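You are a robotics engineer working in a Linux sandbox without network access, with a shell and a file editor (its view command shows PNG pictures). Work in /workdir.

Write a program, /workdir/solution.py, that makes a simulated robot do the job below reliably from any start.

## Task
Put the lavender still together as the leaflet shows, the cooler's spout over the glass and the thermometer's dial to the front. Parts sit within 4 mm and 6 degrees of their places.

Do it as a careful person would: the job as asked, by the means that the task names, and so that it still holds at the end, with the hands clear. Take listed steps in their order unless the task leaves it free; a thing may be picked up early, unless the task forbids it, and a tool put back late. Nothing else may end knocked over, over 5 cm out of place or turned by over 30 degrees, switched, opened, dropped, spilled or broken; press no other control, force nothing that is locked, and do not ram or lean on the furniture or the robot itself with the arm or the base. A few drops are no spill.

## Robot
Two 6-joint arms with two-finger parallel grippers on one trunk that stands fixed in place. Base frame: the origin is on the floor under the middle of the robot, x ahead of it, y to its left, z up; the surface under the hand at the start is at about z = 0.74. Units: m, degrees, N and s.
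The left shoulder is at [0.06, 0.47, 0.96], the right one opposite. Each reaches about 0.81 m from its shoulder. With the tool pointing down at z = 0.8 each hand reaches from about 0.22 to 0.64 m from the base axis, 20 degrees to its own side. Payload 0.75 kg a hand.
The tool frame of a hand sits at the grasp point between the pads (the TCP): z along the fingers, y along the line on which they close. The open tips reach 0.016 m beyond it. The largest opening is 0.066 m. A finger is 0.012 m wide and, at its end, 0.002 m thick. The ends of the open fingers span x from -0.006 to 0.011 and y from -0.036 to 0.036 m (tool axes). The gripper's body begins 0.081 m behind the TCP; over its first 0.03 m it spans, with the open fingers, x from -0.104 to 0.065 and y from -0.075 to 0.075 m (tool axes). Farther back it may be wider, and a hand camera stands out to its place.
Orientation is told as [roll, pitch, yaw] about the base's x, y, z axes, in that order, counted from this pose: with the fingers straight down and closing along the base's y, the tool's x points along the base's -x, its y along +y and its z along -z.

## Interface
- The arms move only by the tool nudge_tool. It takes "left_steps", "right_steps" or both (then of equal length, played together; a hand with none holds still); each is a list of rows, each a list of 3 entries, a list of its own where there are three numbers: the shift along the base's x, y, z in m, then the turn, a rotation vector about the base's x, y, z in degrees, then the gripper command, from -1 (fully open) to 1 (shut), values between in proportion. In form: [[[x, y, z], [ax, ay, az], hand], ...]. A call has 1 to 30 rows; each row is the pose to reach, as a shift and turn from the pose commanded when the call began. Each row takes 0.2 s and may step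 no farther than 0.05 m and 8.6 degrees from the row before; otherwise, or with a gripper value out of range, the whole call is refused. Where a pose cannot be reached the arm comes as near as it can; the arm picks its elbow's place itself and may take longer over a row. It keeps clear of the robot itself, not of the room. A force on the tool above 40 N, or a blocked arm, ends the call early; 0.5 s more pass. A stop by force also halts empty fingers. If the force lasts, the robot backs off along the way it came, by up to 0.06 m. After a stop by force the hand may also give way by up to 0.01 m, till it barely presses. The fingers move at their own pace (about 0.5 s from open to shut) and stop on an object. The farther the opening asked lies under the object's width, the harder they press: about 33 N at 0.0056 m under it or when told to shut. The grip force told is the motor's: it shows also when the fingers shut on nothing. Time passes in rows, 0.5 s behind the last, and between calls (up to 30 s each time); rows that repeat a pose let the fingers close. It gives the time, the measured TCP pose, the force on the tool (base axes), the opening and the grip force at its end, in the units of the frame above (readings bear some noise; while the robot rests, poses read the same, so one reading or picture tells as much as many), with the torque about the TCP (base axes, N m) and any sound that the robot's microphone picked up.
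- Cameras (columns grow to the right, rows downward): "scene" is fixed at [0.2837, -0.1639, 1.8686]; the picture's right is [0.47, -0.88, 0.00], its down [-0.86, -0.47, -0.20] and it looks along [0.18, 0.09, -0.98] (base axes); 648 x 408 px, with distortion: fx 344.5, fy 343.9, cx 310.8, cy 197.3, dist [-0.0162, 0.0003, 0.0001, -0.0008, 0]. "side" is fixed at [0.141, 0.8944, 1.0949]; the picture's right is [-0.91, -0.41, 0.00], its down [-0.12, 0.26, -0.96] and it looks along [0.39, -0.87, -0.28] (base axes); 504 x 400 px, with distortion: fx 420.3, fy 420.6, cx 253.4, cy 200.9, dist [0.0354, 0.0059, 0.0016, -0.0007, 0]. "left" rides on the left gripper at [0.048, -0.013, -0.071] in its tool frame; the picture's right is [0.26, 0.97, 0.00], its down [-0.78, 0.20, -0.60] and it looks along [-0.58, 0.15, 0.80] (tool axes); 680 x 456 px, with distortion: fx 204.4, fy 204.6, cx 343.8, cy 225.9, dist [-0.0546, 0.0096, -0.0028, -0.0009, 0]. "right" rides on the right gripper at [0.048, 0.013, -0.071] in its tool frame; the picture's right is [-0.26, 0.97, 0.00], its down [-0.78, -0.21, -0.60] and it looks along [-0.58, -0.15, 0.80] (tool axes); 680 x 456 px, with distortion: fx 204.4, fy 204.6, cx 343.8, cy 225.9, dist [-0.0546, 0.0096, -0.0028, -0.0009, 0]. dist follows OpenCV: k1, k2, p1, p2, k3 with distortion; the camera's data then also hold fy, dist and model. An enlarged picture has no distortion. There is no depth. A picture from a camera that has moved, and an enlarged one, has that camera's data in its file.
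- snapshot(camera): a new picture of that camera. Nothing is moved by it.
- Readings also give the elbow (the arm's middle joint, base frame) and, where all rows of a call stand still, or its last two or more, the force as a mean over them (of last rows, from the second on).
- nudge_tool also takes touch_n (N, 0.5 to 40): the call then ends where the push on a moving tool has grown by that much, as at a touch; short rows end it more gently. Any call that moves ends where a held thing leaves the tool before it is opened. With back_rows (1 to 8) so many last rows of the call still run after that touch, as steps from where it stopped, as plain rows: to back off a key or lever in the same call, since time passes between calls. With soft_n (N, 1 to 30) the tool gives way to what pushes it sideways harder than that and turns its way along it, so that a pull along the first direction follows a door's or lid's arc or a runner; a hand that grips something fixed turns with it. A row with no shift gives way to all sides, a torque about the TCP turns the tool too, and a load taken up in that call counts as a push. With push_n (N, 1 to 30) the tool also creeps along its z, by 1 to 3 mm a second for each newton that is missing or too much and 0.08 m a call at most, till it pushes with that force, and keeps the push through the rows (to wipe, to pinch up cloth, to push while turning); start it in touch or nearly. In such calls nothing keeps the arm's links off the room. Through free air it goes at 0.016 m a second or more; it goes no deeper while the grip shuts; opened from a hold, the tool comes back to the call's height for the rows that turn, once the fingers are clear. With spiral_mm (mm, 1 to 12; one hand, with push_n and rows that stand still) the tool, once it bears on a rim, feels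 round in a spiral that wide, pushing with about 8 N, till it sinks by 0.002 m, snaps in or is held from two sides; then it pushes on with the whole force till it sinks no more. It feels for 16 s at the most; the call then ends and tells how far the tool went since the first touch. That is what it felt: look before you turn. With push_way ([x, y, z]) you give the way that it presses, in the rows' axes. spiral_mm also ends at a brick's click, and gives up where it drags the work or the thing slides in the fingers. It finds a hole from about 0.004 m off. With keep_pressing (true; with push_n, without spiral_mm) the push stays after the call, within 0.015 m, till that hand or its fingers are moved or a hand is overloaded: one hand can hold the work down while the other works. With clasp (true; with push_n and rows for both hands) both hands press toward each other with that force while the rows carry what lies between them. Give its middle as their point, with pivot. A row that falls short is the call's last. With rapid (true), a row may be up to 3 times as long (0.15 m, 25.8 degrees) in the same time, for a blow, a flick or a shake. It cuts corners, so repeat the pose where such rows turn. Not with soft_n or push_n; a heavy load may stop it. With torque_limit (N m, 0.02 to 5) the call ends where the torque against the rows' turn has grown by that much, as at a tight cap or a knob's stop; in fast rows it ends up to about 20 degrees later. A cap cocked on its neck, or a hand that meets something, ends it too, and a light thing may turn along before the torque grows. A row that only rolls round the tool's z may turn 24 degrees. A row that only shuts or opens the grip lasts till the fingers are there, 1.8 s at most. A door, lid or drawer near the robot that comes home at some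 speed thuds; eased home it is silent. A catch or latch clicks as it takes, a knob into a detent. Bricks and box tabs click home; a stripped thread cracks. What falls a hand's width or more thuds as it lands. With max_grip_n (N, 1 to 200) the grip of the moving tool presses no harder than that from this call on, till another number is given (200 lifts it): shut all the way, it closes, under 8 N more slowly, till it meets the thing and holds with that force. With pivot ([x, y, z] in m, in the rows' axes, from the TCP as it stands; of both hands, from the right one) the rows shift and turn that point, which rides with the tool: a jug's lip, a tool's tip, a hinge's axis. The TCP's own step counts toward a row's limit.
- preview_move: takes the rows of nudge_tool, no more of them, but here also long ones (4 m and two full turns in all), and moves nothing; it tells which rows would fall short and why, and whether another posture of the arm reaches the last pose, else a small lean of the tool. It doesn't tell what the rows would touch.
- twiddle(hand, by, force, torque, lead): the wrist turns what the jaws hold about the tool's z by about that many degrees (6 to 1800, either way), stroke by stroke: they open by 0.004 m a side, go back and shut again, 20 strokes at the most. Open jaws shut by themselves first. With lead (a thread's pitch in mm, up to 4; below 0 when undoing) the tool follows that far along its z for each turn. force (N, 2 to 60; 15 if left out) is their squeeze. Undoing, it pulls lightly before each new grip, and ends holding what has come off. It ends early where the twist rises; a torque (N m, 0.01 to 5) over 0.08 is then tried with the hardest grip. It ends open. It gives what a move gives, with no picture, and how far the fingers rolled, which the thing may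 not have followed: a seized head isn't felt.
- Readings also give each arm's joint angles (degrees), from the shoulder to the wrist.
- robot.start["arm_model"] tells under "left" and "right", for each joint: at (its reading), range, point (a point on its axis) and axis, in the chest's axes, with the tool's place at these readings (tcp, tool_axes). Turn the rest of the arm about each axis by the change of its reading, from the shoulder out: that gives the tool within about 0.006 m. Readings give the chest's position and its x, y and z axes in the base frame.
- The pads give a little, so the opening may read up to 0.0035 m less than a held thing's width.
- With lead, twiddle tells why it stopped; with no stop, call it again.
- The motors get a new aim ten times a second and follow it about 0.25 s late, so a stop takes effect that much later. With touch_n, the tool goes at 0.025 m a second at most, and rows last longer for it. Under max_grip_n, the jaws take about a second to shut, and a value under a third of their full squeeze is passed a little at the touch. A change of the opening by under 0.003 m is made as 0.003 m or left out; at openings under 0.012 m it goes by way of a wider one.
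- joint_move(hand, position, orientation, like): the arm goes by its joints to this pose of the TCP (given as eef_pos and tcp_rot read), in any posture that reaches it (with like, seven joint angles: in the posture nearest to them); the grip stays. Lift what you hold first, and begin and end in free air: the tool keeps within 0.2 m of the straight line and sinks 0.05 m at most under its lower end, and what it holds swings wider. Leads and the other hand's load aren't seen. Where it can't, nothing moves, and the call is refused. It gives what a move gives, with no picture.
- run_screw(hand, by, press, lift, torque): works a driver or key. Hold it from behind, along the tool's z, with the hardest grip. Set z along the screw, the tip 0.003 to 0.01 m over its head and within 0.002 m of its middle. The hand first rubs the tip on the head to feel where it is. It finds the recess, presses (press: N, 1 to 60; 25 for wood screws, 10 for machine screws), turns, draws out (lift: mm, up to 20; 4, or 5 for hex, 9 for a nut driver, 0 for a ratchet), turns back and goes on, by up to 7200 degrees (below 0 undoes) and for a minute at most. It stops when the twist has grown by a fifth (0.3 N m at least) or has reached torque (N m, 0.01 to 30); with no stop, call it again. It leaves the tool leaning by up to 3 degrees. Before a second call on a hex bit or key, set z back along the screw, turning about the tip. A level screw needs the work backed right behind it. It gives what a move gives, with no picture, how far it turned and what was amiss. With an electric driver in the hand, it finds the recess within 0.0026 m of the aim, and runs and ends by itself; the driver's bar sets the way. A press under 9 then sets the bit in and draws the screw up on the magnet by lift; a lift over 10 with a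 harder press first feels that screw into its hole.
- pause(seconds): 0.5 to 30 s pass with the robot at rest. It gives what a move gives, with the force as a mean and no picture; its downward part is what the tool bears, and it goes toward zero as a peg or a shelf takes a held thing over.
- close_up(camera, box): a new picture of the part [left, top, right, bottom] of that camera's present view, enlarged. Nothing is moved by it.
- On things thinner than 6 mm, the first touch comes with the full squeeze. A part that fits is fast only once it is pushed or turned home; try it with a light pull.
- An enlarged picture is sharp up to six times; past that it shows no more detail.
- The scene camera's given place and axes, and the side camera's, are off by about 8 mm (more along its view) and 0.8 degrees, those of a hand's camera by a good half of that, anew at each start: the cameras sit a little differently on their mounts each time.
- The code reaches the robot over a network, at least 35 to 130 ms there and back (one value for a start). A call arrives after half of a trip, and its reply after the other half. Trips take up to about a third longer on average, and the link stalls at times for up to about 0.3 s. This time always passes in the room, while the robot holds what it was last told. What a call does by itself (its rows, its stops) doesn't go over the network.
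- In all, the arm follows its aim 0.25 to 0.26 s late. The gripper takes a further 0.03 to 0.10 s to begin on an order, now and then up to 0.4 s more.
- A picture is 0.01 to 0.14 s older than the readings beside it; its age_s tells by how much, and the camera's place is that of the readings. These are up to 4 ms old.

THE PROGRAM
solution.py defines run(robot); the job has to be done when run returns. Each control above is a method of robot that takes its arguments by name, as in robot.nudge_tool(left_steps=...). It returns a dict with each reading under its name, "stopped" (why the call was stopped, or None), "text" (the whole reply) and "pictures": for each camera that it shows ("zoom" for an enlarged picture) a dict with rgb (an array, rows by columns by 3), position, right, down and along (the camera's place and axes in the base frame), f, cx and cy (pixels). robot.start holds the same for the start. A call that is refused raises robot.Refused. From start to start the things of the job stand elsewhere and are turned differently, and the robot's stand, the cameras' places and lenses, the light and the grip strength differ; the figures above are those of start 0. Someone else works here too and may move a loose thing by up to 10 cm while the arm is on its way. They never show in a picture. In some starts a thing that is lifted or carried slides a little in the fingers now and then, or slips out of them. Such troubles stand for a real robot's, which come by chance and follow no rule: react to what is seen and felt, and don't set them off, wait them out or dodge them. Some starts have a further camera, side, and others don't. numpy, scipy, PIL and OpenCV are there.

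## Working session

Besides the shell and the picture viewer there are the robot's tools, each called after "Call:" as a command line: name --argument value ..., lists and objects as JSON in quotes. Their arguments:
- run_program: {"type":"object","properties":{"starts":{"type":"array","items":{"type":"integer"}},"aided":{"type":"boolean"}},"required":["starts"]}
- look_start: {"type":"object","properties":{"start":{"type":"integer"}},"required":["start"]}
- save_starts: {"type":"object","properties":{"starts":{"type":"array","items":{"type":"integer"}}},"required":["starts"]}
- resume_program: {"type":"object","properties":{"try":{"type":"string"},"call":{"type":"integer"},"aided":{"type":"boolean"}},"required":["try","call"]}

Start 0 reads:
t: 0.0
left_eef_pos: [0.2715, 0.0996, 1.068]
left_tcp_rot: [0.8, 0.4, -0.1]
left_contact_force: [0.0, 0.8, 0.0]
left_wrist_torque: [0.0, 0.0, 0.0]
left_width: 0.066
left_gripper_force: 0.1
left_joint angles: [60.3, 14.2, 0.0, 69.8, 0.0, 96.9, 60.1]
left_elbow: [0.1249, 0.3561, 1.2361]
right_eef_pos: [0.3125, -0.165, 1.0399]
right_tcp_rot: [-0.7, 0.5, 0.3]
right_contact_force: [-0.2, 0.0, 0.0]
right_wrist_torque: [0.02, -0.02, 0.0]
right_width: 0.066
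right_gripper_force: 0.0
right_joint angles: [50.4, 7.7, 0.0, 84.1, 0.0, 89.1, 50.1]
right_elbow: [0.123, -0.393, 1.249]
chest position: [0.0, 0.0, 0.9601]
chest axes: [[1.0, 0.0, 0.0], [0.0, 1.0, 0.0], [0.0, 0.0, 1.0]]
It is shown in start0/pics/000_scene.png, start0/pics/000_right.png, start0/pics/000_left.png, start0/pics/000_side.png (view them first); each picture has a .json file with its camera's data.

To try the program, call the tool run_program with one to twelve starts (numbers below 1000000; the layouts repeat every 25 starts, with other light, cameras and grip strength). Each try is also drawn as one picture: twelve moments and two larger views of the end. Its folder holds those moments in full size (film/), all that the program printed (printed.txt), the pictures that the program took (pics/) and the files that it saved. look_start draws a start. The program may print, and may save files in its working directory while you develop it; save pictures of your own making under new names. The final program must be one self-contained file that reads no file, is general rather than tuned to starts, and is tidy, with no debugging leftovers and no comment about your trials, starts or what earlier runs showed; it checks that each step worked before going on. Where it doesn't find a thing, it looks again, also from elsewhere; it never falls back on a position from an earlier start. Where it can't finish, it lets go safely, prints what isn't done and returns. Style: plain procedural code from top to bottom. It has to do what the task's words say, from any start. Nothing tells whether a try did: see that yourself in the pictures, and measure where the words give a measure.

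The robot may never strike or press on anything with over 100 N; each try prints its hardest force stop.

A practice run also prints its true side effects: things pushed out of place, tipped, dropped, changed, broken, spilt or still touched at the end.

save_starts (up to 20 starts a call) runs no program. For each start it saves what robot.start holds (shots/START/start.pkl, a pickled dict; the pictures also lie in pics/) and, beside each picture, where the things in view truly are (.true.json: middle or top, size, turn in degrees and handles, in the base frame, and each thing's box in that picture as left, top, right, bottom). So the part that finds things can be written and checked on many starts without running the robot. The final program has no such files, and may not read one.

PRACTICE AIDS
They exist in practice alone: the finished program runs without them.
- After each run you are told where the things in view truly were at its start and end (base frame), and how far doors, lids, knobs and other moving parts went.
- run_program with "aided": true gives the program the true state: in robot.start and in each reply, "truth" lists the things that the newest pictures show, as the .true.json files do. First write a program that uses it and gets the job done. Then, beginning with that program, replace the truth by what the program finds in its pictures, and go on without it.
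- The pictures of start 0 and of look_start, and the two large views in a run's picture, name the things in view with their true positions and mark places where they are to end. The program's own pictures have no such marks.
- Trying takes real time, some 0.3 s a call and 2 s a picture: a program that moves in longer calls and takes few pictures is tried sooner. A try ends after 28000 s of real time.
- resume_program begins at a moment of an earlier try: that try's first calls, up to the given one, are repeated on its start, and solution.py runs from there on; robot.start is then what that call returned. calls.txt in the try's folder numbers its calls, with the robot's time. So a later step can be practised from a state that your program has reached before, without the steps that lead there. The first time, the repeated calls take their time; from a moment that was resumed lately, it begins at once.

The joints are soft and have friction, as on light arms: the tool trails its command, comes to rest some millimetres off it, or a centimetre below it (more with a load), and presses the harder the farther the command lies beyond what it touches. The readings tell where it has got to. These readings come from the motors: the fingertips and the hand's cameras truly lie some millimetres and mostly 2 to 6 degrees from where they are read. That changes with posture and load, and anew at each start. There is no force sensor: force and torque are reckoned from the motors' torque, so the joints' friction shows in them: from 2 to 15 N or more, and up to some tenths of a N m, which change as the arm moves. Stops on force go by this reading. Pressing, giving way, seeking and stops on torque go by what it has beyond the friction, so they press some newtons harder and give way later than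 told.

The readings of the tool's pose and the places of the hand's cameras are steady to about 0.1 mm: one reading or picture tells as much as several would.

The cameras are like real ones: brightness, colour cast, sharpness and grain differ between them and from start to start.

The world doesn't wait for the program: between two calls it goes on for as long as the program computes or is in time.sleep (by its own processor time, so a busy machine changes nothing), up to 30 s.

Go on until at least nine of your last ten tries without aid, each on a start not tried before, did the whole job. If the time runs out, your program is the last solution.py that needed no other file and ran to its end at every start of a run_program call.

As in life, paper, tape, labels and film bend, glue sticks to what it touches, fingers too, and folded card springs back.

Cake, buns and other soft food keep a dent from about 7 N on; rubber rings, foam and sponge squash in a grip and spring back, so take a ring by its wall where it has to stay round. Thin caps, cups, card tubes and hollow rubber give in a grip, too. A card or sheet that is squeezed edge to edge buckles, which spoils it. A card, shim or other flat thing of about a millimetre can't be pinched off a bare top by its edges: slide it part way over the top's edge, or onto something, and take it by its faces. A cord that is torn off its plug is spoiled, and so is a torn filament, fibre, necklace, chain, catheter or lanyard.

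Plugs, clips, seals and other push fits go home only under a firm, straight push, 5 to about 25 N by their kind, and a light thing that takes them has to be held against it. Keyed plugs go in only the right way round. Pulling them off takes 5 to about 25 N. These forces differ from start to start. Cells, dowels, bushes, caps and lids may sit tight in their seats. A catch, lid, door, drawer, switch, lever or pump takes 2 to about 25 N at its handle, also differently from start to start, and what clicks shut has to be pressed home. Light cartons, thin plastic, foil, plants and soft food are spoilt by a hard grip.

```bash
cd /workdir; ls -laR . | head -60; cat start0/pics/*.json | head -200; nproc; free -g; python3 -V
```

```text
.:
total 16
drwxr-xr-x  4 agent agent 4096 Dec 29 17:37 .
drwxr-xr-x 22 root  root  4096 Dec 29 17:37 ..
drwxr-xr-x  2 agent agent 4096 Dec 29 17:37 pics
drwxr-xr-x  3 agent agent 4096 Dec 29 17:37 start0

./pics:
total 8
drwxr-xr-x 2 agent agent 4096 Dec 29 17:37 .
drwxr-xr-x 4 agent agent 4096 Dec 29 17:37 ..

./start0:
total 12
drwxr-xr-x 3 agent agent 4096 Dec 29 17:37 .
drwxr-xr-x 4 agent agent 4096 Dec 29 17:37 ..
drwxr-xr-x 2 agent agent 4096 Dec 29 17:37 pics

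./start0/pics:
total 1596
drwxr-xr-x 2 agent agent   4096 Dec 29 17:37 .
drwxr-xr-x 3 agent agent   4096 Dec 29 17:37 ..
-rw-r--r-- 1 agent agent    277 Jan  1  1970 000_left.json
-rw-r--r-- 1 agent agent 439515 Jan  1  1970 000_left.png
-rw-r--r-- 1 agent agent    279 Jan  1  1970 000_right.json
-rw-r--r-- 1 agent agent 400538 Jan  1  1970 000_right.png
-rw-r--r-- 1 agent agent    277 Jan  1  1970 000_scene.json
-rw-r--r-- 1 agent agent 401482 Jan  1  1970 000_scene.png
-rw-r--r-- 1 agent agent    275 Jan  1  1970 000_side.json
-rw-r--r-- 1 agent agent 357330 Jan  1  1970 000_side.png
{"position": [0.2241, 0.0861, 1.1384], "right": [-0.2533, 0.9672, 0.0156], "down": [0.7797, 0.1945, 0.5951], "along": [0.5726, 0.163, -0.8034], "f": 204.4, "cx": 343.8, "cy": 225.9, "fy": 204.6, "dist": [-0.0546, 0.0096, -0.0028, -0.0009, 0], "model": "radial", "age_s": 0.047}{"position": [0.2646, -0.152, 1.1104], "right": [0.2514, 0.9678, -0.0132], "down": [0.781, -0.1948, 0.5933], "along": [0.5717, -0.1594, -0.8048], "f": 204.4, "cx": 343.8, "cy": 225.9, "fy": 204.6, "dist": [-0.0546, 0.0096, -0.0028, -0.0009, 0], "model": "radial", "age_s": 0.047}{"position": [0.2837, -0.1639, 1.8686], "right": [0.4746, -0.8802, 0.0], "down": [-0.8625, -0.465, -0.1998], "along": [0.1759, 0.0948, -0.9798], "f": 344.5, "cx": 310.8, "cy": 197.3, "fy": 343.9, "dist": [-0.0162, 0.0003, 0.0001, -0.0008, 0], "model": "radial", "age_s": 0.079}{"position": [0.141, 0.8944, 1.0949], "right": [-0.9123, -0.4096, 0.0], "down": [-0.1163, 0.2591, -0.9588], "along": [0.3927, -0.8747, -0.284], "f": 420.3, "cx": 253.4, "cy": 200.9, "fy": 420.6, "dist": [0.0354, 0.0059, 0.0016, -0.0007, 0], "model": "radial", "age_s": 0.079}2
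               total        used        free      shared  buff/cache   available
Mem:               3           0           3           0           0           3
Swap:              0           0           0
Python 3.13.15
```

View /workdir/start0/pics/000_scene.png

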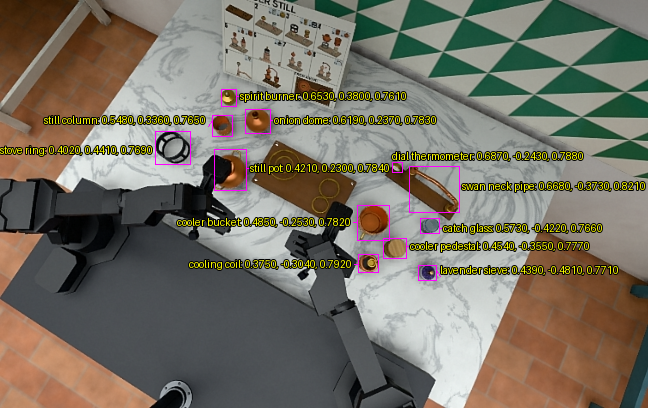

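View /workdir/start0/pics/000_right.png

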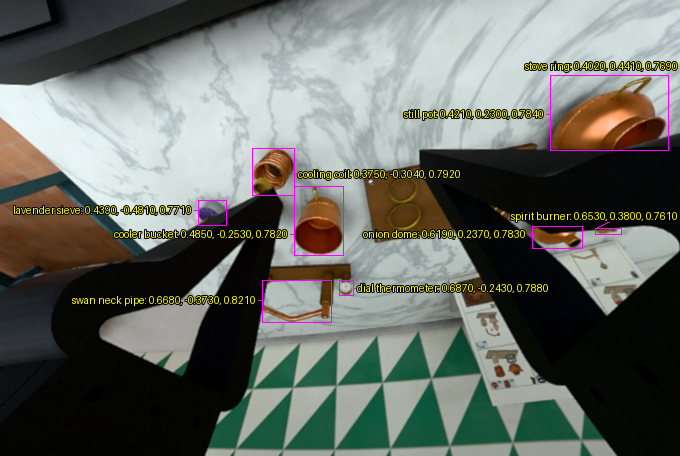

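View /workdir/start0/pics/000_left.png

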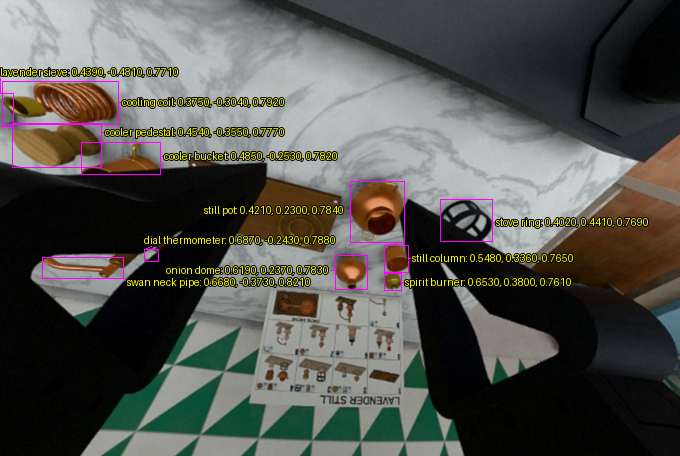

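View /workdir/start0/pics/000_side.png

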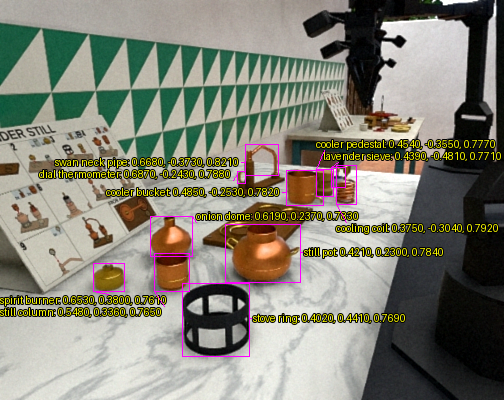

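Call:
save_starts --starts '[0,1,2,3,4,5,6,7,8,9,10,11,12,13,14,15,16,17,18,19]'

```text
shots/0: start.pkl, pics/000_scene.true.json, pics/000_right.true.json, pics/000_left.true.json, pics/000_side.true.json
shots/1: start.pkl, pics/000_scene.true.json, pics/000_right.true.json, pics/000_left.true.json, pics/000_side.true.json
shots/2: start.pkl, pics/000_scene.true.json, pics/000_right.true.json, pics/000_left.true.json, pics/000_side.true.json
shots/3: start.pkl, pics/000_scene.true.json, pics/000_right.true.json, pics/000_left.true.json, pics/000_side.true.json
shots/4: start.pkl, pics/000_scene.true.json, pics/000_right.true.json, pics/000_left.true.json, pics/000_side.true.json
shots/5: start.pkl, pics/000_scene.true.json, pics/000_right.true.json, pics/000_left.true.json, pics/000_side.true.json
shots/6: start.pkl, pics/000_scene.true.json, pics/000_right.true.json, pics/000_left.true.json, pics/000_side.true.json
shots/7: start.pkl, pics/000_scene.true.json, pics/000_right.true.json, pics/000_left.true.json, pics/000_side.true.json
shots/8: start.pkl, pics/000_scene.true.json, pics/000_right.true.json, pics/000_left.true.json, pics/000_side.true.json
shots/9: start.pkl, pics/000_scene.true.json, pics/000_right.true.json, pics/000_left.true.json, pics/000_side.true.json
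shots/10: start.pkl, pics/000_scene.true.json, pics/000_right.true.json, pics/000_left.true.json, pics/000_side.true.json
shots/11: start.pkl, pics/000_scene.true.json, pics/000_right.true.json, pics/000_left.true.json, pics/000_side.true.json
shots/12: start.pkl, pics/000_scene.true.json, pics/000_right.true.json, pics/000_left.true.json, pics/000_side.true.json
shots/13: start.pkl, pics/000_scene.true.json, pics/000_right.true.json, pics/000_left.true.json, pics/000_side.true.json
shots/14: start.pkl, pics/000_scene.true.json, pics/000_right.true.json, pics/000_left.true.json, pics/000_side.true.json
shots/15: start.pkl, pics/000_scene.true.json, pics/000_right.true.json, pics/000_left.true.json, pics/000_side.true.json
shots/16: start.pkl, pics/000_scene.true.json, pics/000_right.true.json, pics/000_left.true.json, pics/000_side.true.json
shots/17: start.pkl, pics/000_scene.true.json, pics/000_right.true.json, pics/000_left.true.json, pics/000_side.true.json
shots/18: start.pkl, pics/000_scene.true.json, pics/000_right.true.json, pics/000_left.true.json, pics/000_side.true.json
shots/19: start.pkl, pics/000_scene.true.json, pics/000_right.true.json, pics/000_left.true.json, pics/000_side.true.json
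```

Call:
look_start --start 1

```text
t: 0.0
left_eef_pos: [0.3541, 0.222, 1.0514]
left_tcp_rot: [0.5, 0.6, -0.2]
left_contact_force: [0.9, -0.1, 0.3]
left_wrist_torque: [0.0, 0.01, 0.01]
left_width: 0.066
left_gripper_force: 0.0
left_joint angles: [40.2, 5.4, 0.0, 85.0, 0.0, 90.5, 39.9]
left_elbow: [0.1269, 0.414, 1.253]
right_eef_pos: [0.3271, -0.1323, 1.0326]
right_tcp_rot: [-0.7, 0.5, 0.2]
right_contact_force: [0.6, 0.5, -0.2]
right_wrist_torque: [0.0, 0.04, 0.03]
right_width: 0.066
right_gripper_force: 0.0
right_joint angles: [51.7, 14.7, 0.0, 75.8, 0.0, 90.4, 51.4]
right_elbow: [0.143, -0.365, 1.2349]
chest position: [0.0, -0.0, 0.96]
chest axes: [[1.0, -0.0002, 0.0], [0.0002, 1.0, 0.0], [0.0, 0.0, 1.0]]
pictures: runs/002_start1/pics/000_scene.png, runs/002_start1/pics/000_right.png, runs/002_start1/pics/000_left.png, runs/002_start1/pics/000_side.png
```

```bash
cd /workdir; ls shots/0 shots/0/pics; python3 -c "
import json
d=json.load(open('shots/0/pics/000_scene.true.json'))
print(type(d))
for x in (d if isinstance(d,list) else d.items()): print(x)
import pickle
s=pickle.load(open('shots/0/start.pkl','rb'))
for k,v in s.items():
    if k!='pictures': print(k,':',v)
for k,v in s['pictures'].items(): print(k,{a:(b if a!='rgb' else b.shape) for a,b in v.items()})
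"; pip list 2>/dev/null
```

```text
shots/0:
pics
start.pkl

shots/0/pics:
000_left.json
000_left.png
000_left.true.json
000_right.json
000_right.png
000_right.true.json
000_scene.json
000_scene.png
000_scene.true.json
000_side.json
000_side.png
000_side.true.json
<class 'dict'>
('time_s', 0.0)
('things', [{'name': 'spirit burner', 'centre': [0.653, 0.38, 0.761], 'size': [0.05, 0.05, 0.042], 'yaw': -104.0, 'tilt': 0, 'foot_top_z': [0.74, 0.782], 'box': [221, 89, 236, 106]}, {'name': 'stove ring', 'centre': [0.402, 0.441, 0.769], 'size': [0.094, 0.094, 0.058], 'yaw': -100.0, 'tilt': 0, 'foot_top_z': [0.74, 0.798], 'box': [155, 131, 190, 164]}, {'name': 'still pot', 'centre': [0.421, 0.23, 0.784], 'size': [0.146, 0.109, 0.088], 'yaw': 3.0, 'tilt': 0, 'foot_top_z': [0.74, 0.828], 'box': [214, 149, 246, 190]}, {'name': 'still column', 'centre': [0.548, 0.336, 0.765], 'size': [0.056, 0.055, 0.05], 'yaw': -92.0, 'tilt': 0, 'foot_top_z': [0.74, 0.79], 'box': [212, 115, 232, 136]}, {'name': 'lavender sieve', 'centre': [0.439, -0.481, 0.771], 'size': [0.047, 0.047, 0.062], 'yaw': -122.0, 'tilt': 0, 'foot_top_z': [0.74, 0.802], 'box': [418, 265, 436, 280]}, {'name': 'onion dome', 'centre': [0.619, 0.237, 0.783], 'size': [0.084, 0.084, 0.086], 'yaw': -111.0, 'tilt': 0, 'foot_top_z': [0.74, 0.826], 'box': [245, 109, 270, 133]}, {'name': 'catch glass', 'centre': [0.573, -0.422, 0.766], 'size': [0.044, 0.044, 0.052], 'yaw': -92.0, 'tilt': 0, 'foot_top_z': [0.74, 0.792], 'box': [420, 218, 439, 233]}, {'name': 'cooler pedestal', 'centre': [0.454, -0.355, 0.777], 'size': [0.056, 0.056, 0.075], 'yaw': -90.0, 'tilt': 0, 'foot_top_z': [0.74, 0.815], 'box': [383, 238, 406, 258]}, {'name': 'cooler bucket', 'centre': [0.485, -0.253, 0.782], 'size': [0.088, 0.109, 0.085], 'yaw': -93.0, 'tilt':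 0, 'foot_top_z': [0.74, 0.825], 'box': [357, 205, 389, 240]}, {'name': 'cooling coil', 'centre': [0.375, -0.304, 0.792], 'size': [0.055, 0.055, 0.105], 'yaw': -88.0, 'tilt': 0, 'foot_top_z': [0.74, 0.845], 'box': [358, 254, 378, 272]}, {'name': 'swan neck pipe', 'centre': [0.668, -0.373, 0.821], 'size': [0.192, 0.022, 0.129], 'yaw': -98.0, 'tilt': 0, 'foot_top_z': [0.756, 0.885], 'box': [409, 166, 459, 212]}, {'name': 'dial thermometer', 'centre': [0.687, -0.243, 0.788], 'size': [0.032, 0.012, 0.057], 'yaw': -98.0, 'tilt': 0, 'foot_top_z': [0.76, 0.817], 'box': [392, 162, 402, 172]}])
stopped : None
text : t: 0.0
left_eef_pos: [0.2715, 0.0996, 1.068]
left_tcp_rot: [0.8, 0.4, -0.1]
left_contact_force: [0.0, 0.8, 0.0]
left_wrist_torque: [0.0, 0.0, 0.0]
left_width: 0.066
left_gripper_force: 0.1
left_joint angles: [60.3, 14.2, 0.0, 69.8, 0.0, 96.9, 60.1]
left_elbow: [0.1249, 0.3561, 1.2361]
right_eef_pos: [0.3125, -0.165, 1.0399]
right_tcp_rot: [-0.7, 0.5, 0.3]
right_contact_force: [-0.2, 0.0, 0.0]
right_wrist_torque: [0.02, -0.02, 0.0]
right_width: 0.066
right_gripper_force: 0.0
right_joint angles: [50.4, 7.7, 0.0, 84.1, 0.0, 89.1, 50.1]
right_elbow: [0.123, -0.393, 1.249]
chest position: [0.0, 0.0, 0.9601]
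chest axes: [[1.0, 0.0, 0.0], [0.0, 1.0, 0.0], [0.0, 0.0, 1.0]]
t : 0.0
left_eef_pos : [0.2715, 0.0996, 1.068]
left_tcp_rot : [0.8, 0.4, -0.1]
left_contact_force : [0.0, 0.8, 0.0]
left_wrist_torque : [0.0, 0.0, 0.0]
left_width : 0.066
left_gripper_force : 0.1
left_joint angles : [60.3, 14.2, 0.0, 69.8, 0.0, 96.9, 60.1]
left_elbow : [0.1249, 0.3561, 1.2361]
right_eef_pos : [0.3125, -0.165, 1.0399]
right_tcp_rot : [-0.7, 0.5, 0.3]
right_contact_force : [-0.2, 0.0, 0.0]
right_wrist_torque : [0.02, -0.02, 0.0]
right_width : 0.066
right_gripper_force : 0.0
right_joint angles : [50.4, 7.7, 0.0, 84.1, 0.0, 89.1, 50.1]
right_elbow : [0.123, -0.393, 1.249]
chest position : [0.0, 0.0, 0.9601]
chest axes : [[1.0, 0.0, 0.0], [0.0, 1.0, 0.0], [0.0, 0.0, 1.0]]
arm_model : {'left': {'at': [60.28, 14.22, 0.0, 69.77, 0.0, 96.95, 60.09], 'range': [[-175.0, 175.0], [-104.0, 70.0], [0.0, 0.0], [2.0, 178.0], [-175.0, 175.0], [-105.0, 126.0], [-175.0, 175.0]], 'point': [[0.06, 0.47, -0.0481], [0.06, 0.47, 0.0], [0.06, 0.47, 0.0], [0.1251, 0.3559, 0.2762], [0.2237, 0.1831, 0.2971], [0.273, 0.0968, 0.3076], [0.2722, 0.0983, 0.2029]], 'axis': [[0.0, 0.0, -1.0], [0.8685, 0.4957, 0.0], [0.0, 0.0, 0.0], [0.8685, 0.4957, 0.0], [-0.493, 0.8637, -0.1047], [0.8685, 0.4957, 0.0], [0.0081, -0.0142, 0.9999]], 'slides': [False, False, False, False, False, False, False], 'tcp': [0.2715, 0.0996, 0.1079], 'tool_axes': [[-1.0, 0.0026, 0.0074], [0.0027, 0.9999, 0.0142], [-0.0073, 0.0142, -0.9999]]}, 'right': {'at': [50.42, 7.72, 0.0, 84.1, -0.02, 89.07, 50.1], 'range': [[-175.0, 175.0], [-104.0, 70.0], [0.0, 0.0], [2.0, 178.0], [-175.0, 175.0], [-105.0, 126.0], [-175.0, 175.0]], 'point': [[0.06, -0.47, -0.048], [0.06, -0.47, 0.0], [0.06, -0.47, 0.0], [0.1233, -0.3935, 0.2893], [0.2507, -0.2394, 0.2829], [0.3143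, -0.1624, 0.2798], [0.3133, -0.1636, 0.175]], 'axis': [[0.0, 0.0, 1.0], [-0.7707, 0.6372, 0.0], [0.0, 0.0, 0.0], [-0.7707, 0.6372, 0.0], [0.6369, 0.7703, -0.0317], [-0.7707, 0.6372, -0.0003], [-0.0096, -0.0121, -0.9999]], 'slides': [False, False, False, False, False, False, False], 'tcp': [0.3125, -0.1648, 0.08], 'tool_axes': [[-1.0, -0.0048, 0.0089], [-0.0049, 0.9999, -0.0121], [-0.0088, -0.0121, -0.9999]]}}
scene {'position': array([ 0.2837, -0.1639,  1.8686]), 'right': array([ 0.4746, -0.8802,  0.    ]), 'down': array([-0.8625, -0.465 , -0.1998]), 'along': array([ 0.1759,  0.0948, -0.9798]), 'f': 344.5, 'cx': 310.8, 'cy': 197.3, 'fy': 343.9, 'dist': array([-0.0162,  0.0003,  0.0001, -0.0008,  0.    ]), 'model': 'radial', 'age_s': 0.079, 'rgb': (408, 648, 3)}
right {'position': array([ 0.2646, -0.152 ,  1.1104]), 'right': array([ 0.2514,  0.9678, -0.0132]), 'down': array([ 0.781 , -0.1948,  0.5933]), 'along': array([ 0.5717, -0.1594, -0.8048]), 'f': 204.4, 'cx': 343.8, 'cy': 225.9, 'fy': 204.6, 'dist': array([-0.0546,  0.0096, -0.0028, -0.0009,  0.    ]), 'model': 'radial', 'age_s': 0.047, 'rgb': (456, 680, 3)}
left {'position': array([0.2241, 0.0861, 1.1384]), 'right': array([-0.2533,  0.9672,  0.0156]), 'down': array([0.7797, 0.1945, 0.5951]), 'along': array([ 0.5726,  0.163 , -0.8034]), 'f': 204.4, 'cx': 343.8, 'cy': 225.9, 'fy': 204.6, 'dist': array([-0.0546,  0.0096, -0.0028, -0.0009,  0.    ]), 'model': 'radial', 'age_s': 0.047, 'rgb': (456, 680, 3)}
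side {'position': array([0.141 , 0.8944, 1.0949]), 'right': array([-0.9123, -0.4096,  0.    ]), 'down': array([-0.1163,  0.2591, -0.9588]), 'along': array([ 0.3927, -0.8747, -0.284 ]), 'f': 420.3, 'cx': 253.4, 'cy': 200.9, 'fy': 420.6, 'dist': array([ 0.0354,  0.0059,  0.0016, -0.0007,  0.    ]), 'model': 'radial', 'age_s': 0.079, 'rgb': (400, 504, 3)}
```

View /workdir/runs/002_start1/pics/000_scene.png

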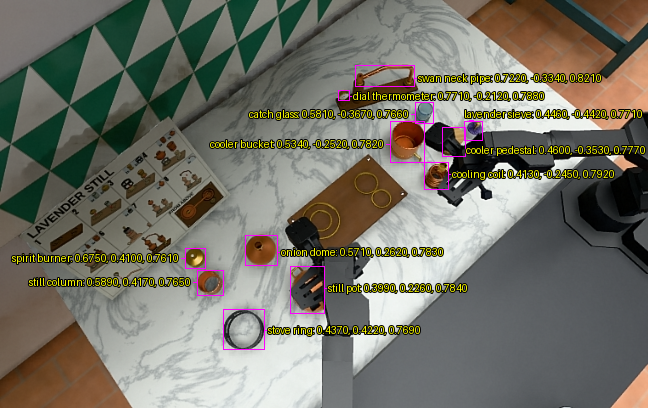

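Call:
save_starts --starts '[20,21,22,23,24]'

```text
shots/20: start.pkl, pics/000_scene.true.json, pics/000_right.true.json, pics/000_left.true.json, pics/000_side.true.json
shots/21: start.pkl, pics/000_scene.true.json, pics/000_right.true.json, pics/000_left.true.json, pics/000_side.true.json
shots/22: start.pkl, pics/000_scene.true.json, pics/000_right.true.json, pics/000_left.true.json, pics/000_side.true.json
shots/23: start.pkl, pics/000_scene.true.json, pics/000_right.true.json, pics/000_left.true.json, pics/000_side.true.json
shots/24: start.pkl, pics/000_scene.true.json, pics/000_right.true.json, pics/000_left.true.json, pics/000_side.true.json
```

```bash
cd /workdir; cat > solution.py <<'EOF'
def run(robot):
    for cam, boxes in {
        "left": [[245, 285, 410, 410], [245, 285, 335, 350], [320, 285, 410, 350], [245, 345, 335, 410], [320, 345, 410, 410], [320,170,500,300]],
        "scene": [[215, 0, 360, 115], [140, 80, 300, 200], [240, 130, 370, 225], [345, 150, 475, 290]],
        "side": [[0, 110, 160, 300], [80,200,310,370], [220,130,370,225]],
        "right": [[240,140,440,330]],
    }.items():
        for b in boxes:
            r = robot.close_up(camera=cam, box=b)
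            z = r["pictures"]["zoom"]
            print(cam, b, {k: (v if k != "rgb" else v.shape) for k, v in z.items()}, r["t"] if "t" in r else None)
    print(r["text"])
    print(r.keys())
    print([m for m in dir(robot) if not m.startswith("_")])
EOF
python3 - <<'EOF'
import json,glob
for s in range(25):
    T={}
    for f in glob.glob(f'shots/{s}/pics/*.true.json'):
        for t in json.load(open(f))['things']: T[t['name']]=t
    print(s,len(T))
    if s<25:
        for n,t in sorted(T.items()): print('   ',n,t['centre'],t['size'],t['yaw'],t['foot_top_z'], {k:v for k,v in t.items() if k not in('name','centre','size','yaw','tilt','foot_top_z','box')} or '') if s<6 else None
EOF
```

```text
0 12
    catch glass [0.573, -0.422, 0.766] [0.044, 0.044, 0.052] -92.0 [0.74, 0.792] 
    cooler bucket [0.485, -0.253, 0.782] [0.088, 0.109, 0.085] -93.0 [0.74, 0.825] 
    cooler pedestal [0.454, -0.355, 0.777] [0.056, 0.056, 0.075] -90.0 [0.74, 0.815] 
    cooling coil [0.375, -0.304, 0.792] [0.055, 0.055, 0.105] -88.0 [0.74, 0.845] 
    dial thermometer [0.687, -0.243, 0.788] [0.032, 0.012, 0.057] -98.0 [0.76, 0.817] 
    lavender sieve [0.439, -0.481, 0.771] [0.047, 0.047, 0.062] -122.0 [0.74, 0.802] 
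    onion dome [0.619, 0.237, 0.783] [0.084, 0.084, 0.086] -111.0 [0.74, 0.826] 
    spirit burner [0.653, 0.38, 0.761] [0.05, 0.05, 0.042] -104.0 [0.74, 0.782] 
    still column [0.548, 0.336, 0.765] [0.056, 0.055, 0.05] -92.0 [0.74, 0.79] 
    still pot [0.421, 0.23, 0.784] [0.146, 0.109, 0.088] 3.0 [0.74, 0.828] 
    stove ring [0.402, 0.441, 0.769] [0.094, 0.094, 0.058] -100.0 [0.74, 0.798] 
    swan neck pipe [0.668, -0.373, 0.821] [0.192, 0.022, 0.129] -98.0 [0.756, 0.885] 
1 12
    catch glass [0.581, -0.367, 0.766] [0.044, 0.044, 0.052] -112.0 [0.74, 0.792] 
    cooler bucket [0.534, -0.252, 0.782] [0.088, 0.109, 0.085] -84.0 [0.74, 0.825] 
    cooler pedestal [0.46, -0.353, 0.777] [0.056, 0.056, 0.075] -77.0 [0.74, 0.815] 
    cooling coil [0.413, -0.245, 0.792] [0.055, 0.055, 0.105] -123.0 [0.74, 0.845] 
    dial thermometer [0.771, -0.212, 0.788] [0.032, 0.012, 0.057] -112.0 [0.76, 0.817] 
    lavender sieve [0.446, -0.442, 0.771] [0.047, 0.047, 0.062] -67.0 [0.74, 0.802] 
    onion dome [0.571, 0.262, 0.783] [0.084, 0.084, 0.086] -54.0 [0.74, 0.826] 
    spirit burner [0.675, 0.41, 0.761] [0.05, 0.05, 0.042] -86.0 [0.74, 0.782] 
    still column [0.589, 0.417, 0.765] [0.056, 0.055, 0.05] -90.0 [0.74, 0.79] 
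    still pot [0.399, 0.226, 0.784] [0.146, 0.109, 0.088] 3.0 [0.74, 0.828] 
    stove ring [0.437, 0.422, 0.769] [0.094, 0.094, 0.058] -115.0 [0.74, 0.798] 
    swan neck pipe [0.722, -0.334, 0.821] [0.192, 0.022, 0.129] -112.0 [0.756, 0.885] 
2 12
    catch glass [0.594, -0.433, 0.766] [0.044, 0.044, 0.052] -79.0 [0.74, 0.792] 
    cooler bucket [0.507, -0.246, 0.782] [0.088, 0.109, 0.085] -98.0 [0.74, 0.825] 
    cooler pedestal [0.48, -0.365, 0.777] [0.056, 0.056, 0.075] -82.0 [0.74, 0.815] 
    cooling coil [0.365, -0.312, 0.792] [0.055, 0.055, 0.105] -89.0 [0.74, 0.845] 
    dial thermometer [0.716, -0.244, 0.788] [0.032, 0.012, 0.057] -99.0 [0.76, 0.817] 
    lavender sieve [0.37, -0.458, 0.771] [0.047, 0.047, 0.062] -86.0 [0.74, 0.802] 
    onion dome [0.657, 0.19, 0.783] [0.084, 0.084, 0.086] -120.0 [0.74, 0.826] 
    spirit burner [0.649, 0.378, 0.761] [0.05, 0.05, 0.042] -94.0 [0.74, 0.782] 
    still column [0.571, 0.413, 0.765] [0.056, 0.055, 0.05] -93.0 [0.74, 0.79] 
    still pot [0.493, 0.238, 0.784] [0.146, 0.109, 0.088] 3.0 [0.74, 0.828] 
    stove ring [0.458, 0.429, 0.769] [0.094, 0.094, 0.058] -57.0 [0.74, 0.798] 
    swan neck pipe [0.696, -0.373, 0.821] [0.192, 0.022, 0.129] -99.0 [0.756, 0.885] 
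3 13
    catch glass [0.591, -0.434, 0.766] [0.044, 0.044, 0.052] -83.0 [0.74, 0.792] 
    cooler bucket [0.528, -0.23, 0.782] [0.088, 0.109, 0.085] -104.0 [0.74, 0.825] 
    cooler pedestal [0.606, -0.356, 0.777] [0.056, 0.056, 0.075] -89.0 [0.74, 0.815] 
    cooling coil [0.42, -0.362, 0.792] [0.055, 0.055, 0.105] -96.0 [0.74, 0.845] 
    dial thermometer [0.706, -0.183, 0.788] [0.032, 0.012, 0.057] -60.0 [0.76, 0.817] 
    lavender sieve [0.441, -0.456, 0.771] [0.047, 0.047, 0.062] -63.0 [0.74, 0.802] 
    onion dome [0.581, 0.262, 0.783] [0.084, 0.084, 0.086] -99.0 [0.74, 0.826] 
    pipe rest [0.763, -0.281, 0.79] [0.255, 0.052, 0.1] -60.0 [0.74, 0.84] 
    spirit burner [0.649, 0.435, 0.761] [0.05, 0.05, 0.042] -78.0 [0.74, 0.782] 
    still column [0.549, 0.39, 0.765] [0.056, 0.055, 0.05] -102.0 [0.74, 0.79] 
    still pot [0.397, 0.249, 0.784] [0.146, 0.109, 0.088] -15.0 [0.74, 0.828] 
    stove ring [0.431, 0.456, 0.769] [0.094, 0.094, 0.058] -82.0 [0.74, 0.798] 
    swan neck pipe [0.771, -0.296, 0.821] [0.192, 0.022, 0.129] -60.0 [0.756, 0.885] 
4 12
    catch glass [0.587, -0.491, 0.766] [0.044, 0.044, 0.052] -91.0 [0.74, 0.792] 
    cooler bucket [0.397, -0.221, 0.782] [0.088, 0.109, 0.085] -97.0 [0.74, 0.825] 
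    cooler pedestal [0.505, -0.37, 0.777] [0.056, 0.056, 0.075] -74.0 [0.74, 0.815] 
    cooling coil [0.4, -0.333, 0.792] [0.055, 0.055, 0.105] -58.0 [0.74, 0.845] 
    dial thermometer [0.666, -0.186, 0.788] [0.032, 0.012, 0.057] -66.0 [0.76, 0.817] 
    lavender sieve [0.425, -0.478, 0.771] [0.047, 0.047, 0.062] -109.0 [0.74, 0.802] 
    onion dome [0.624, 0.28, 0.783] [0.084, 0.084, 0.086] -130.0 [0.74, 0.826] 
    spirit burner [0.654, 0.44, 0.761] [0.05, 0.05, 0.042] -64.0 [0.74, 0.782] 
    still column [0.511, 0.403, 0.765] [0.056, 0.055, 0.05] -86.0 [0.74, 0.79] 
    still pot [0.413, 0.234, 0.784] [0.146, 0.109, 0.088] 21.0 [0.74, 0.828] 
    stove ring [0.368, 0.396, 0.769] [0.094, 0.094, 0.058] -105.0 [0.74, 0.798] 
    swan neck pipe [0.719, -0.305, 0.821] [0.192, 0.022, 0.129] -66.0 [0.756, 0.885] 
5 12
    catch glass [0.656, -0.439, 0.766] [0.044, 0.044, 0.052] -67.0 [0.74, 0.792] 
    cooler bucket [0.408, -0.251, 0.782] [0.088, 0.109, 0.085] -97.0 [0.74, 0.825] 
    cooler pedestal [0.533, -0.353, 0.777] [0.056, 0.056, 0.075] -61.0 [0.74, 0.815] 
    cooling coil [0.542, -0.234, 0.792] [0.055, 0.055, 0.105] -128.0 [0.74, 0.845] 
    dial thermometer [0.679, -0.123, 0.788] [0.032, 0.012, 0.057] -87.0 [0.76, 0.817] 
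    lavender sieve [0.566, -0.481, 0.771] [0.047, 0.047, 0.062] -99.0 [0.74, 0.802] 
    onion dome [0.605, 0.213, 0.783] [0.084, 0.084, 0.086] -123.0 [0.74, 0.826] 
    spirit burner [0.664, 0.43, 0.761] [0.05, 0.05, 0.042] -113.0 [0.74, 0.782] 
    still column [0.525, 0.416, 0.765] [0.056, 0.055, 0.05] -117.0 [0.74, 0.79] 
    still pot [0.385, 0.253, 0.784] [0.146, 0.109, 0.088] -30.0 [0.74, 0.828] 
    stove ring [0.403, 0.411, 0.769] [0.094, 0.094, 0.058] -79.0 [0.74, 0.798] 
    swan neck pipe [0.687, -0.254, 0.821] [0.192, 0.022, 0.129] -87.0 [0.756, 0.885] 
6 12
7 13
8 12
9 12
10 13
11 12
12 12
13 12
14 13
15 12
16 13
17 13
18 12
19 12
20 12
21 12
22 13
23 12
24 12
```

Call:
run_program --starts '[0]'

```text
start 0: the program ran to its end; ended at 2 s after 14 calls; force stops 0; side effects: none; picture: runs/004_start0/film.png
truly, at the start (base frame, m): spirit burner middle [0.653, 0.38, 0.761], turned -104.0 degrees; stove ring middle [0.402, 0.441, 0.769], turned -100.0 degrees; still pot middle [0.421, 0.23, 0.784], turned 3.0 degrees; still column middle [0.548, 0.336, 0.765], turned -92.0 degrees; lavender sieve middle [0.439, -0.481, 0.771], turned -122.0 degrees; onion dome middle [0.619, 0.237, 0.783], turned -111.0 degrees; catch glass middle [0.573, -0.422, 0.766], turned -92.0 degrees; cooler pedestal middle [0.454, -0.355, 0.777], turned -90.0 degrees; cooler bucket middle [0.485, -0.253, 0.782], turned -93.0 degrees; cooling coil middle [0.375, -0.304, 0.792], turned -88.0 degrees; swan neck pipe middle [0.668, -0.373, 0.821], turned -98.0 degrees; dial thermometer middle [0.687, -0.243, 0.788], turned -98.0 degrees
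truly, at the end (base frame, m): spirit burner middle [0.653, 0.38, 0.761], turned -104.0 degrees; stove ring middle [0.402, 0.441, 0.769], turned -100.0 degrees; still pot middle [0.421, 0.23, 0.784], turned 3.0 degrees; still column middle [0.548, 0.336, 0.765], turned -92.0 degrees; lavender sieve middle [0.439, -0.481, 0.771], turned -122.0 degrees; onion dome middle [0.619, 0.237, 0.783], turned -111.0 degrees; catch glass middle [0.573, -0.422, 0.766], turned -92.0 degrees; cooler pedestal middle [0.454, -0.355, 0.777], turned -90.0 degrees; cooler bucket middle [0.485, -0.253, 0.782], turned -93.0 degrees; cooling coil middle [0.375, -0.304, 0.792], turned -88.0 degrees; swan neck pipe middle [0.668, -0.373, 0.821], turned -98.0 degrees; dial thermometer middle [0.687, -0.243, 0.788], turned -98.0 degrees
 'rgb': (455, 680, 3)} None
scene [215, 0, 360, 115] {'position': array([ 0.2837, -0.1639,  1.8686]), 'right': array([ 0.4746, -0.8802,  0.    ]), 'down': array([-0.8625, -0.465 , -0.1998]), 'along': array([ 0.1759,  0.0948, -0.9798]), 'f': 1215.2, 'cx': 406.2, 'cy': 701.5, 'age_s': 0.126, 'rgb': (411, 648, 3)} None
scene [140, 80, 300, 200] {'position': array([ 0.2837, -0.1639,  1.8686]), 'right': array([ 0.4746, -0.8802,  0.    ]), 'down': array([-0.8625, -0.465 , -0.1998]), 'along': array([ 0.1759,  0.0948, -0.9798]), 'f': 1171.0, 'cx': 633.9, 'cy': 401.5, 'age_s': 0.112, 'rgb': (411, 648, 3)} None
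scene [240, 130, 370, 225] {'position': array([ 0.2837, -0.1639,  1.8686]), 'right': array([ 0.4746, -0.8802,  0.    ]), 'down': array([-0.8625, -0.465 , -0.1998]), 'along': array([ 0.1759,  0.0948, -0.9798]), 'f': 1484.1, 'cx': 348.8, 'cy': 290.7, 'age_s': 0.099, 'rgb': (411, 648, 3)} None
scene [345, 150, 475, 290] {'position': array([ 0.2837, -0.1639,  1.8686]), 'right': array([ 0.4746, -0.8802,  0.    ]), 'down': array([-0.8625, -0.465 , -0.1998]), 'along': array([ 0.1759,  0.0948, -0.9798]), 'f': 1003.6, 'cx': 33.4, 'cy': 138.6, 'age_s': 0.076, 'rgb': (411, 648, 3)} None
side [0, 110, 160, 300] {'position': array([0.141 , 0.8944, 1.0949]), 'right': array([-0.9123, -0.4096,  0.    ]), 'down': array([-0.1163,  0.2591, -0.9588]), 'along': array([ 0.3927, -0.8747, -0.284 ]), 'f': 879.1, 'cx': 533.2, 'cy': 189.4, 'age_s': 0.118, 'rgb': (396, 504, 3)} None
side [80, 200, 310, 370] {'position': array([0.141 , 0.8944, 1.0949]), 'right': array([-0.9123, -0.4096,  0.    ]), 'down': array([-0.1163,  0.2591, -0.9588]), 'along': array([ 0.3927, -0.8747, -0.284 ]), 'f': 925.9, 'cx': 379.3, 'cy': 14.1, 'age_s': 0.095, 'rgb': (396, 504, 3)} None
side [220, 130, 370, 225] {'position': array([0.141 , 0.8944, 1.0949]), 'right': array([-0.9123, -0.4096,  0.    ]), 'down': array([-0.1163,  0.2591, -0.9588]), 'along': array([ 0.3927, -0.8747, -0.284 ]), 'f': 1414.8, 'cx': 112.3, 'cy': 276.5, 'age_s': 0.082, 'rgb': (396, 504, 3)} None
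right [240, 140, 440, 330] {'position': array([ 0.2646, -0.152 ,  1.1104]), 'right': array([ 0.2514,  0.9678, -0.0131]), 'down': array([ 0.7811, -0.1948,  0.5933]), 'along': array([ 0.5716, -0.1594, -0.8049]), 'f': 478.1, 'cx': 348.8, 'cy': 204.1, 'age_s': 0.026, 'rgb': (455, 680, 3)} None
2.34 times; it has an f, cx and cy of its own
dict_keys(['stopped', 'text', '2.34 times; it has an f, cx and cy of its own', 'pictures'])
['Refused', 'start']
```

```bash
cd /workdir; ls -R runs/004_start0; cat runs/004_start0/calls.txt; python3 -c "
import importlib
for m in ['numpy','scipy','PIL','cv2','matplotlib','torch','sklearn','skimage','mujoco','numba']:
    try: print(m, importlib.import_module(m).__version__)
    except Exception as e: print(m,'no')
"; which gcc g++ cc
```

```text
runs/004_start0:
calls.txt
film
film.png
pics
printed.txt
solution.py

runs/004_start0/film:
00_0s.png
01_0s.png
02_0s.png
03_0s.png
04_0s.png
05_0s.png
06_2s.png
07_2s.png
08_2s.png
09_2s.png
10_2s.png
11_2s.png

runs/004_start0/pics:
000_left.json
000_left.png
000_right.json
000_right.png
000_scene.json
000_scene.png
000_side.json
000_side.png
001_zoom.json
001_zoom.png
002_zoom.json
002_zoom.png
003_zoom.json
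003_zoom.png
004_zoom.json
004_zoom.png
005_zoom.json
005_zoom.png
006_zoom.json
006_zoom.png
007_zoom.json
007_zoom.png
008_zoom.json
008_zoom.png
009_zoom.json
009_zoom.png
010_zoom.json
010_zoom.png
011_zoom.json
011_zoom.png
012_zoom.json
012_zoom.png
013_zoom.json
013_zoom.png
014_zoom.json
014_zoom.png
1 0.1 s close_up
2 0.2 s close_up
3 0.3 s close_up
4 0.4 s close_up
5 0.6 s close_up
6 0.7 s close_up
7 0.8 s close_up
8 0.9 s close_up
9 1.0 s close_up
10 1.1 s close_up
11 1.2 s close_up
12 1.4 s close_up
13 1.5 s close_up
14 1.6 s close_up
numpy 2.3.5
scipy 1.16.1
PIL 12.3.0
cv2 4.12.0
matplotlib no
torch no
sklearn no
skimage no
mujoco 3.10.0
numba nowhich: no gcc in (/usr/local/sbin:/usr/local/bin:/usr/sbin:/usr/bin:/sbin:/bin)
which: no g++ in (/usr/local/sbin:/usr/local/bin:/usr/sbin:/usr/bin:/sbin:/bin)
which: no cc in (/usr/local/sbin:/usr/local/bin:/usr/sbin:/usr/bin:/sbin:/bin)
```

```bash
cd /workdir; mkdir -p v; python3 -c "
import cv2,numpy as np
I=[cv2.imread(f'runs/004_start0/pics/{i:03d}_zoom.png')[::-1,::-1] for i in range(1,6)]
cv2.imwrite('v/a.png',np.vstack([np.hstack([I[4],I[3]]),np.hstack([I[2],I[1]])]))
cv2.imwrite('v/b.png',cv2.resize(I[0],None,fx=2,fy=2,interpolation=cv2.INTER_CUBIC))
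"
```

```text
(no output)
```

View /workdir/v/a.png

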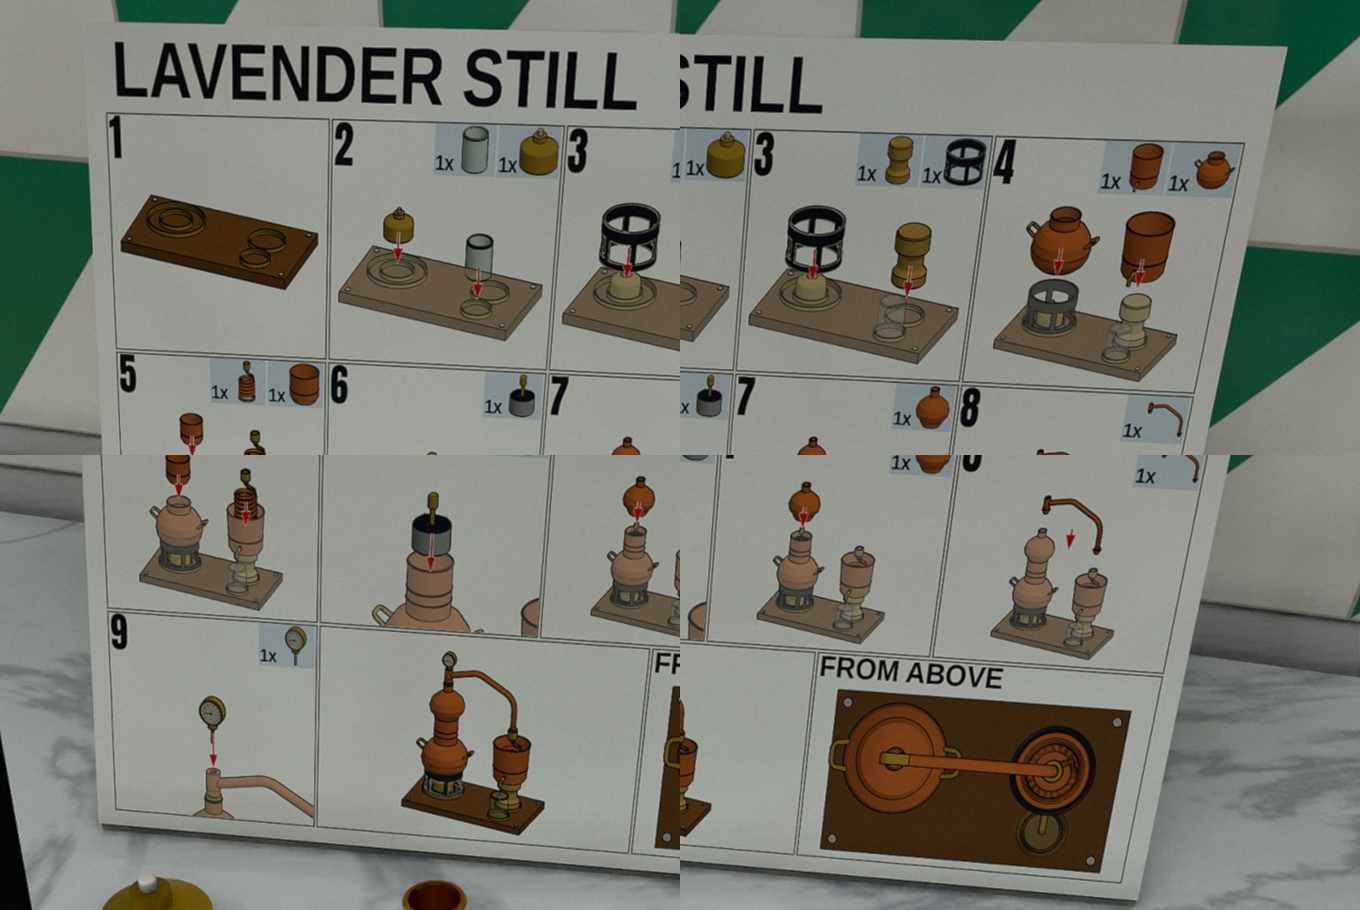

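View /workdir/runs/004_start0/film.png

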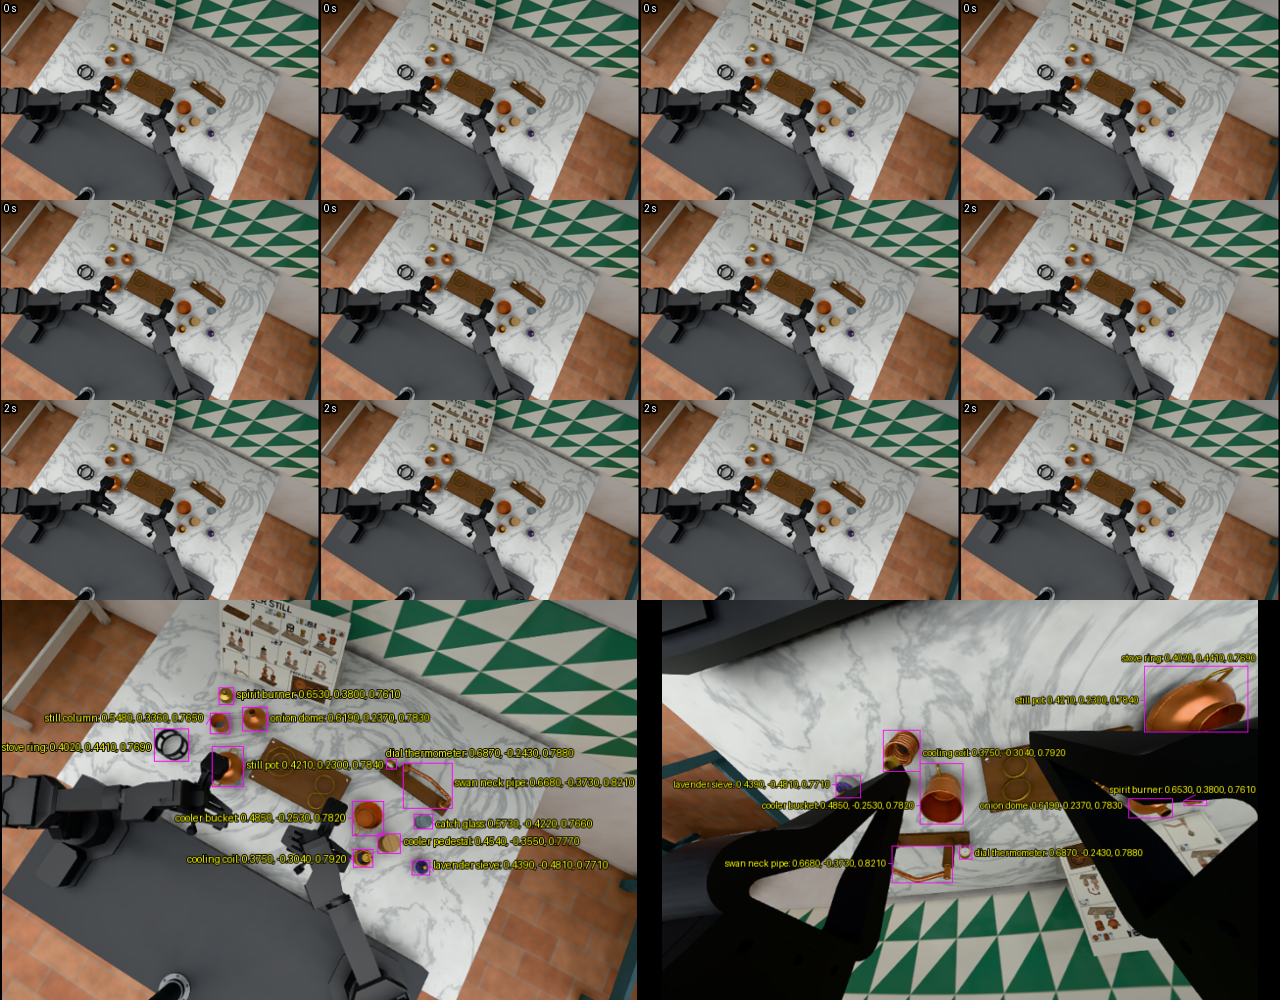

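```bash
cd /workdir; python3 -c "
import cv2,numpy as np
def L(i): return cv2.imread(f'runs/004_start0/pics/{i:03d}_zoom.png')
def pad(a,h=456,w=680):
    o=np.zeros((h,w,3),np.uint8);o[:a.shape[0],:a.shape[1]]=a;return o
cv2.imwrite('v/a.png',np.vstack([np.hstack([pad(L(8)),pad(L(9))]),np.hstack([pad(L(10)),pad(L(6)[::-1,::-1])])]))
cv2.imwrite('v/b.png',np.vstack([np.hstack([pad(L(11)),pad(L(12))]),np.hstack([pad(L(13)),pad(L(14)[::-1,::-1])])]))
"
```

```text
(no output)
```

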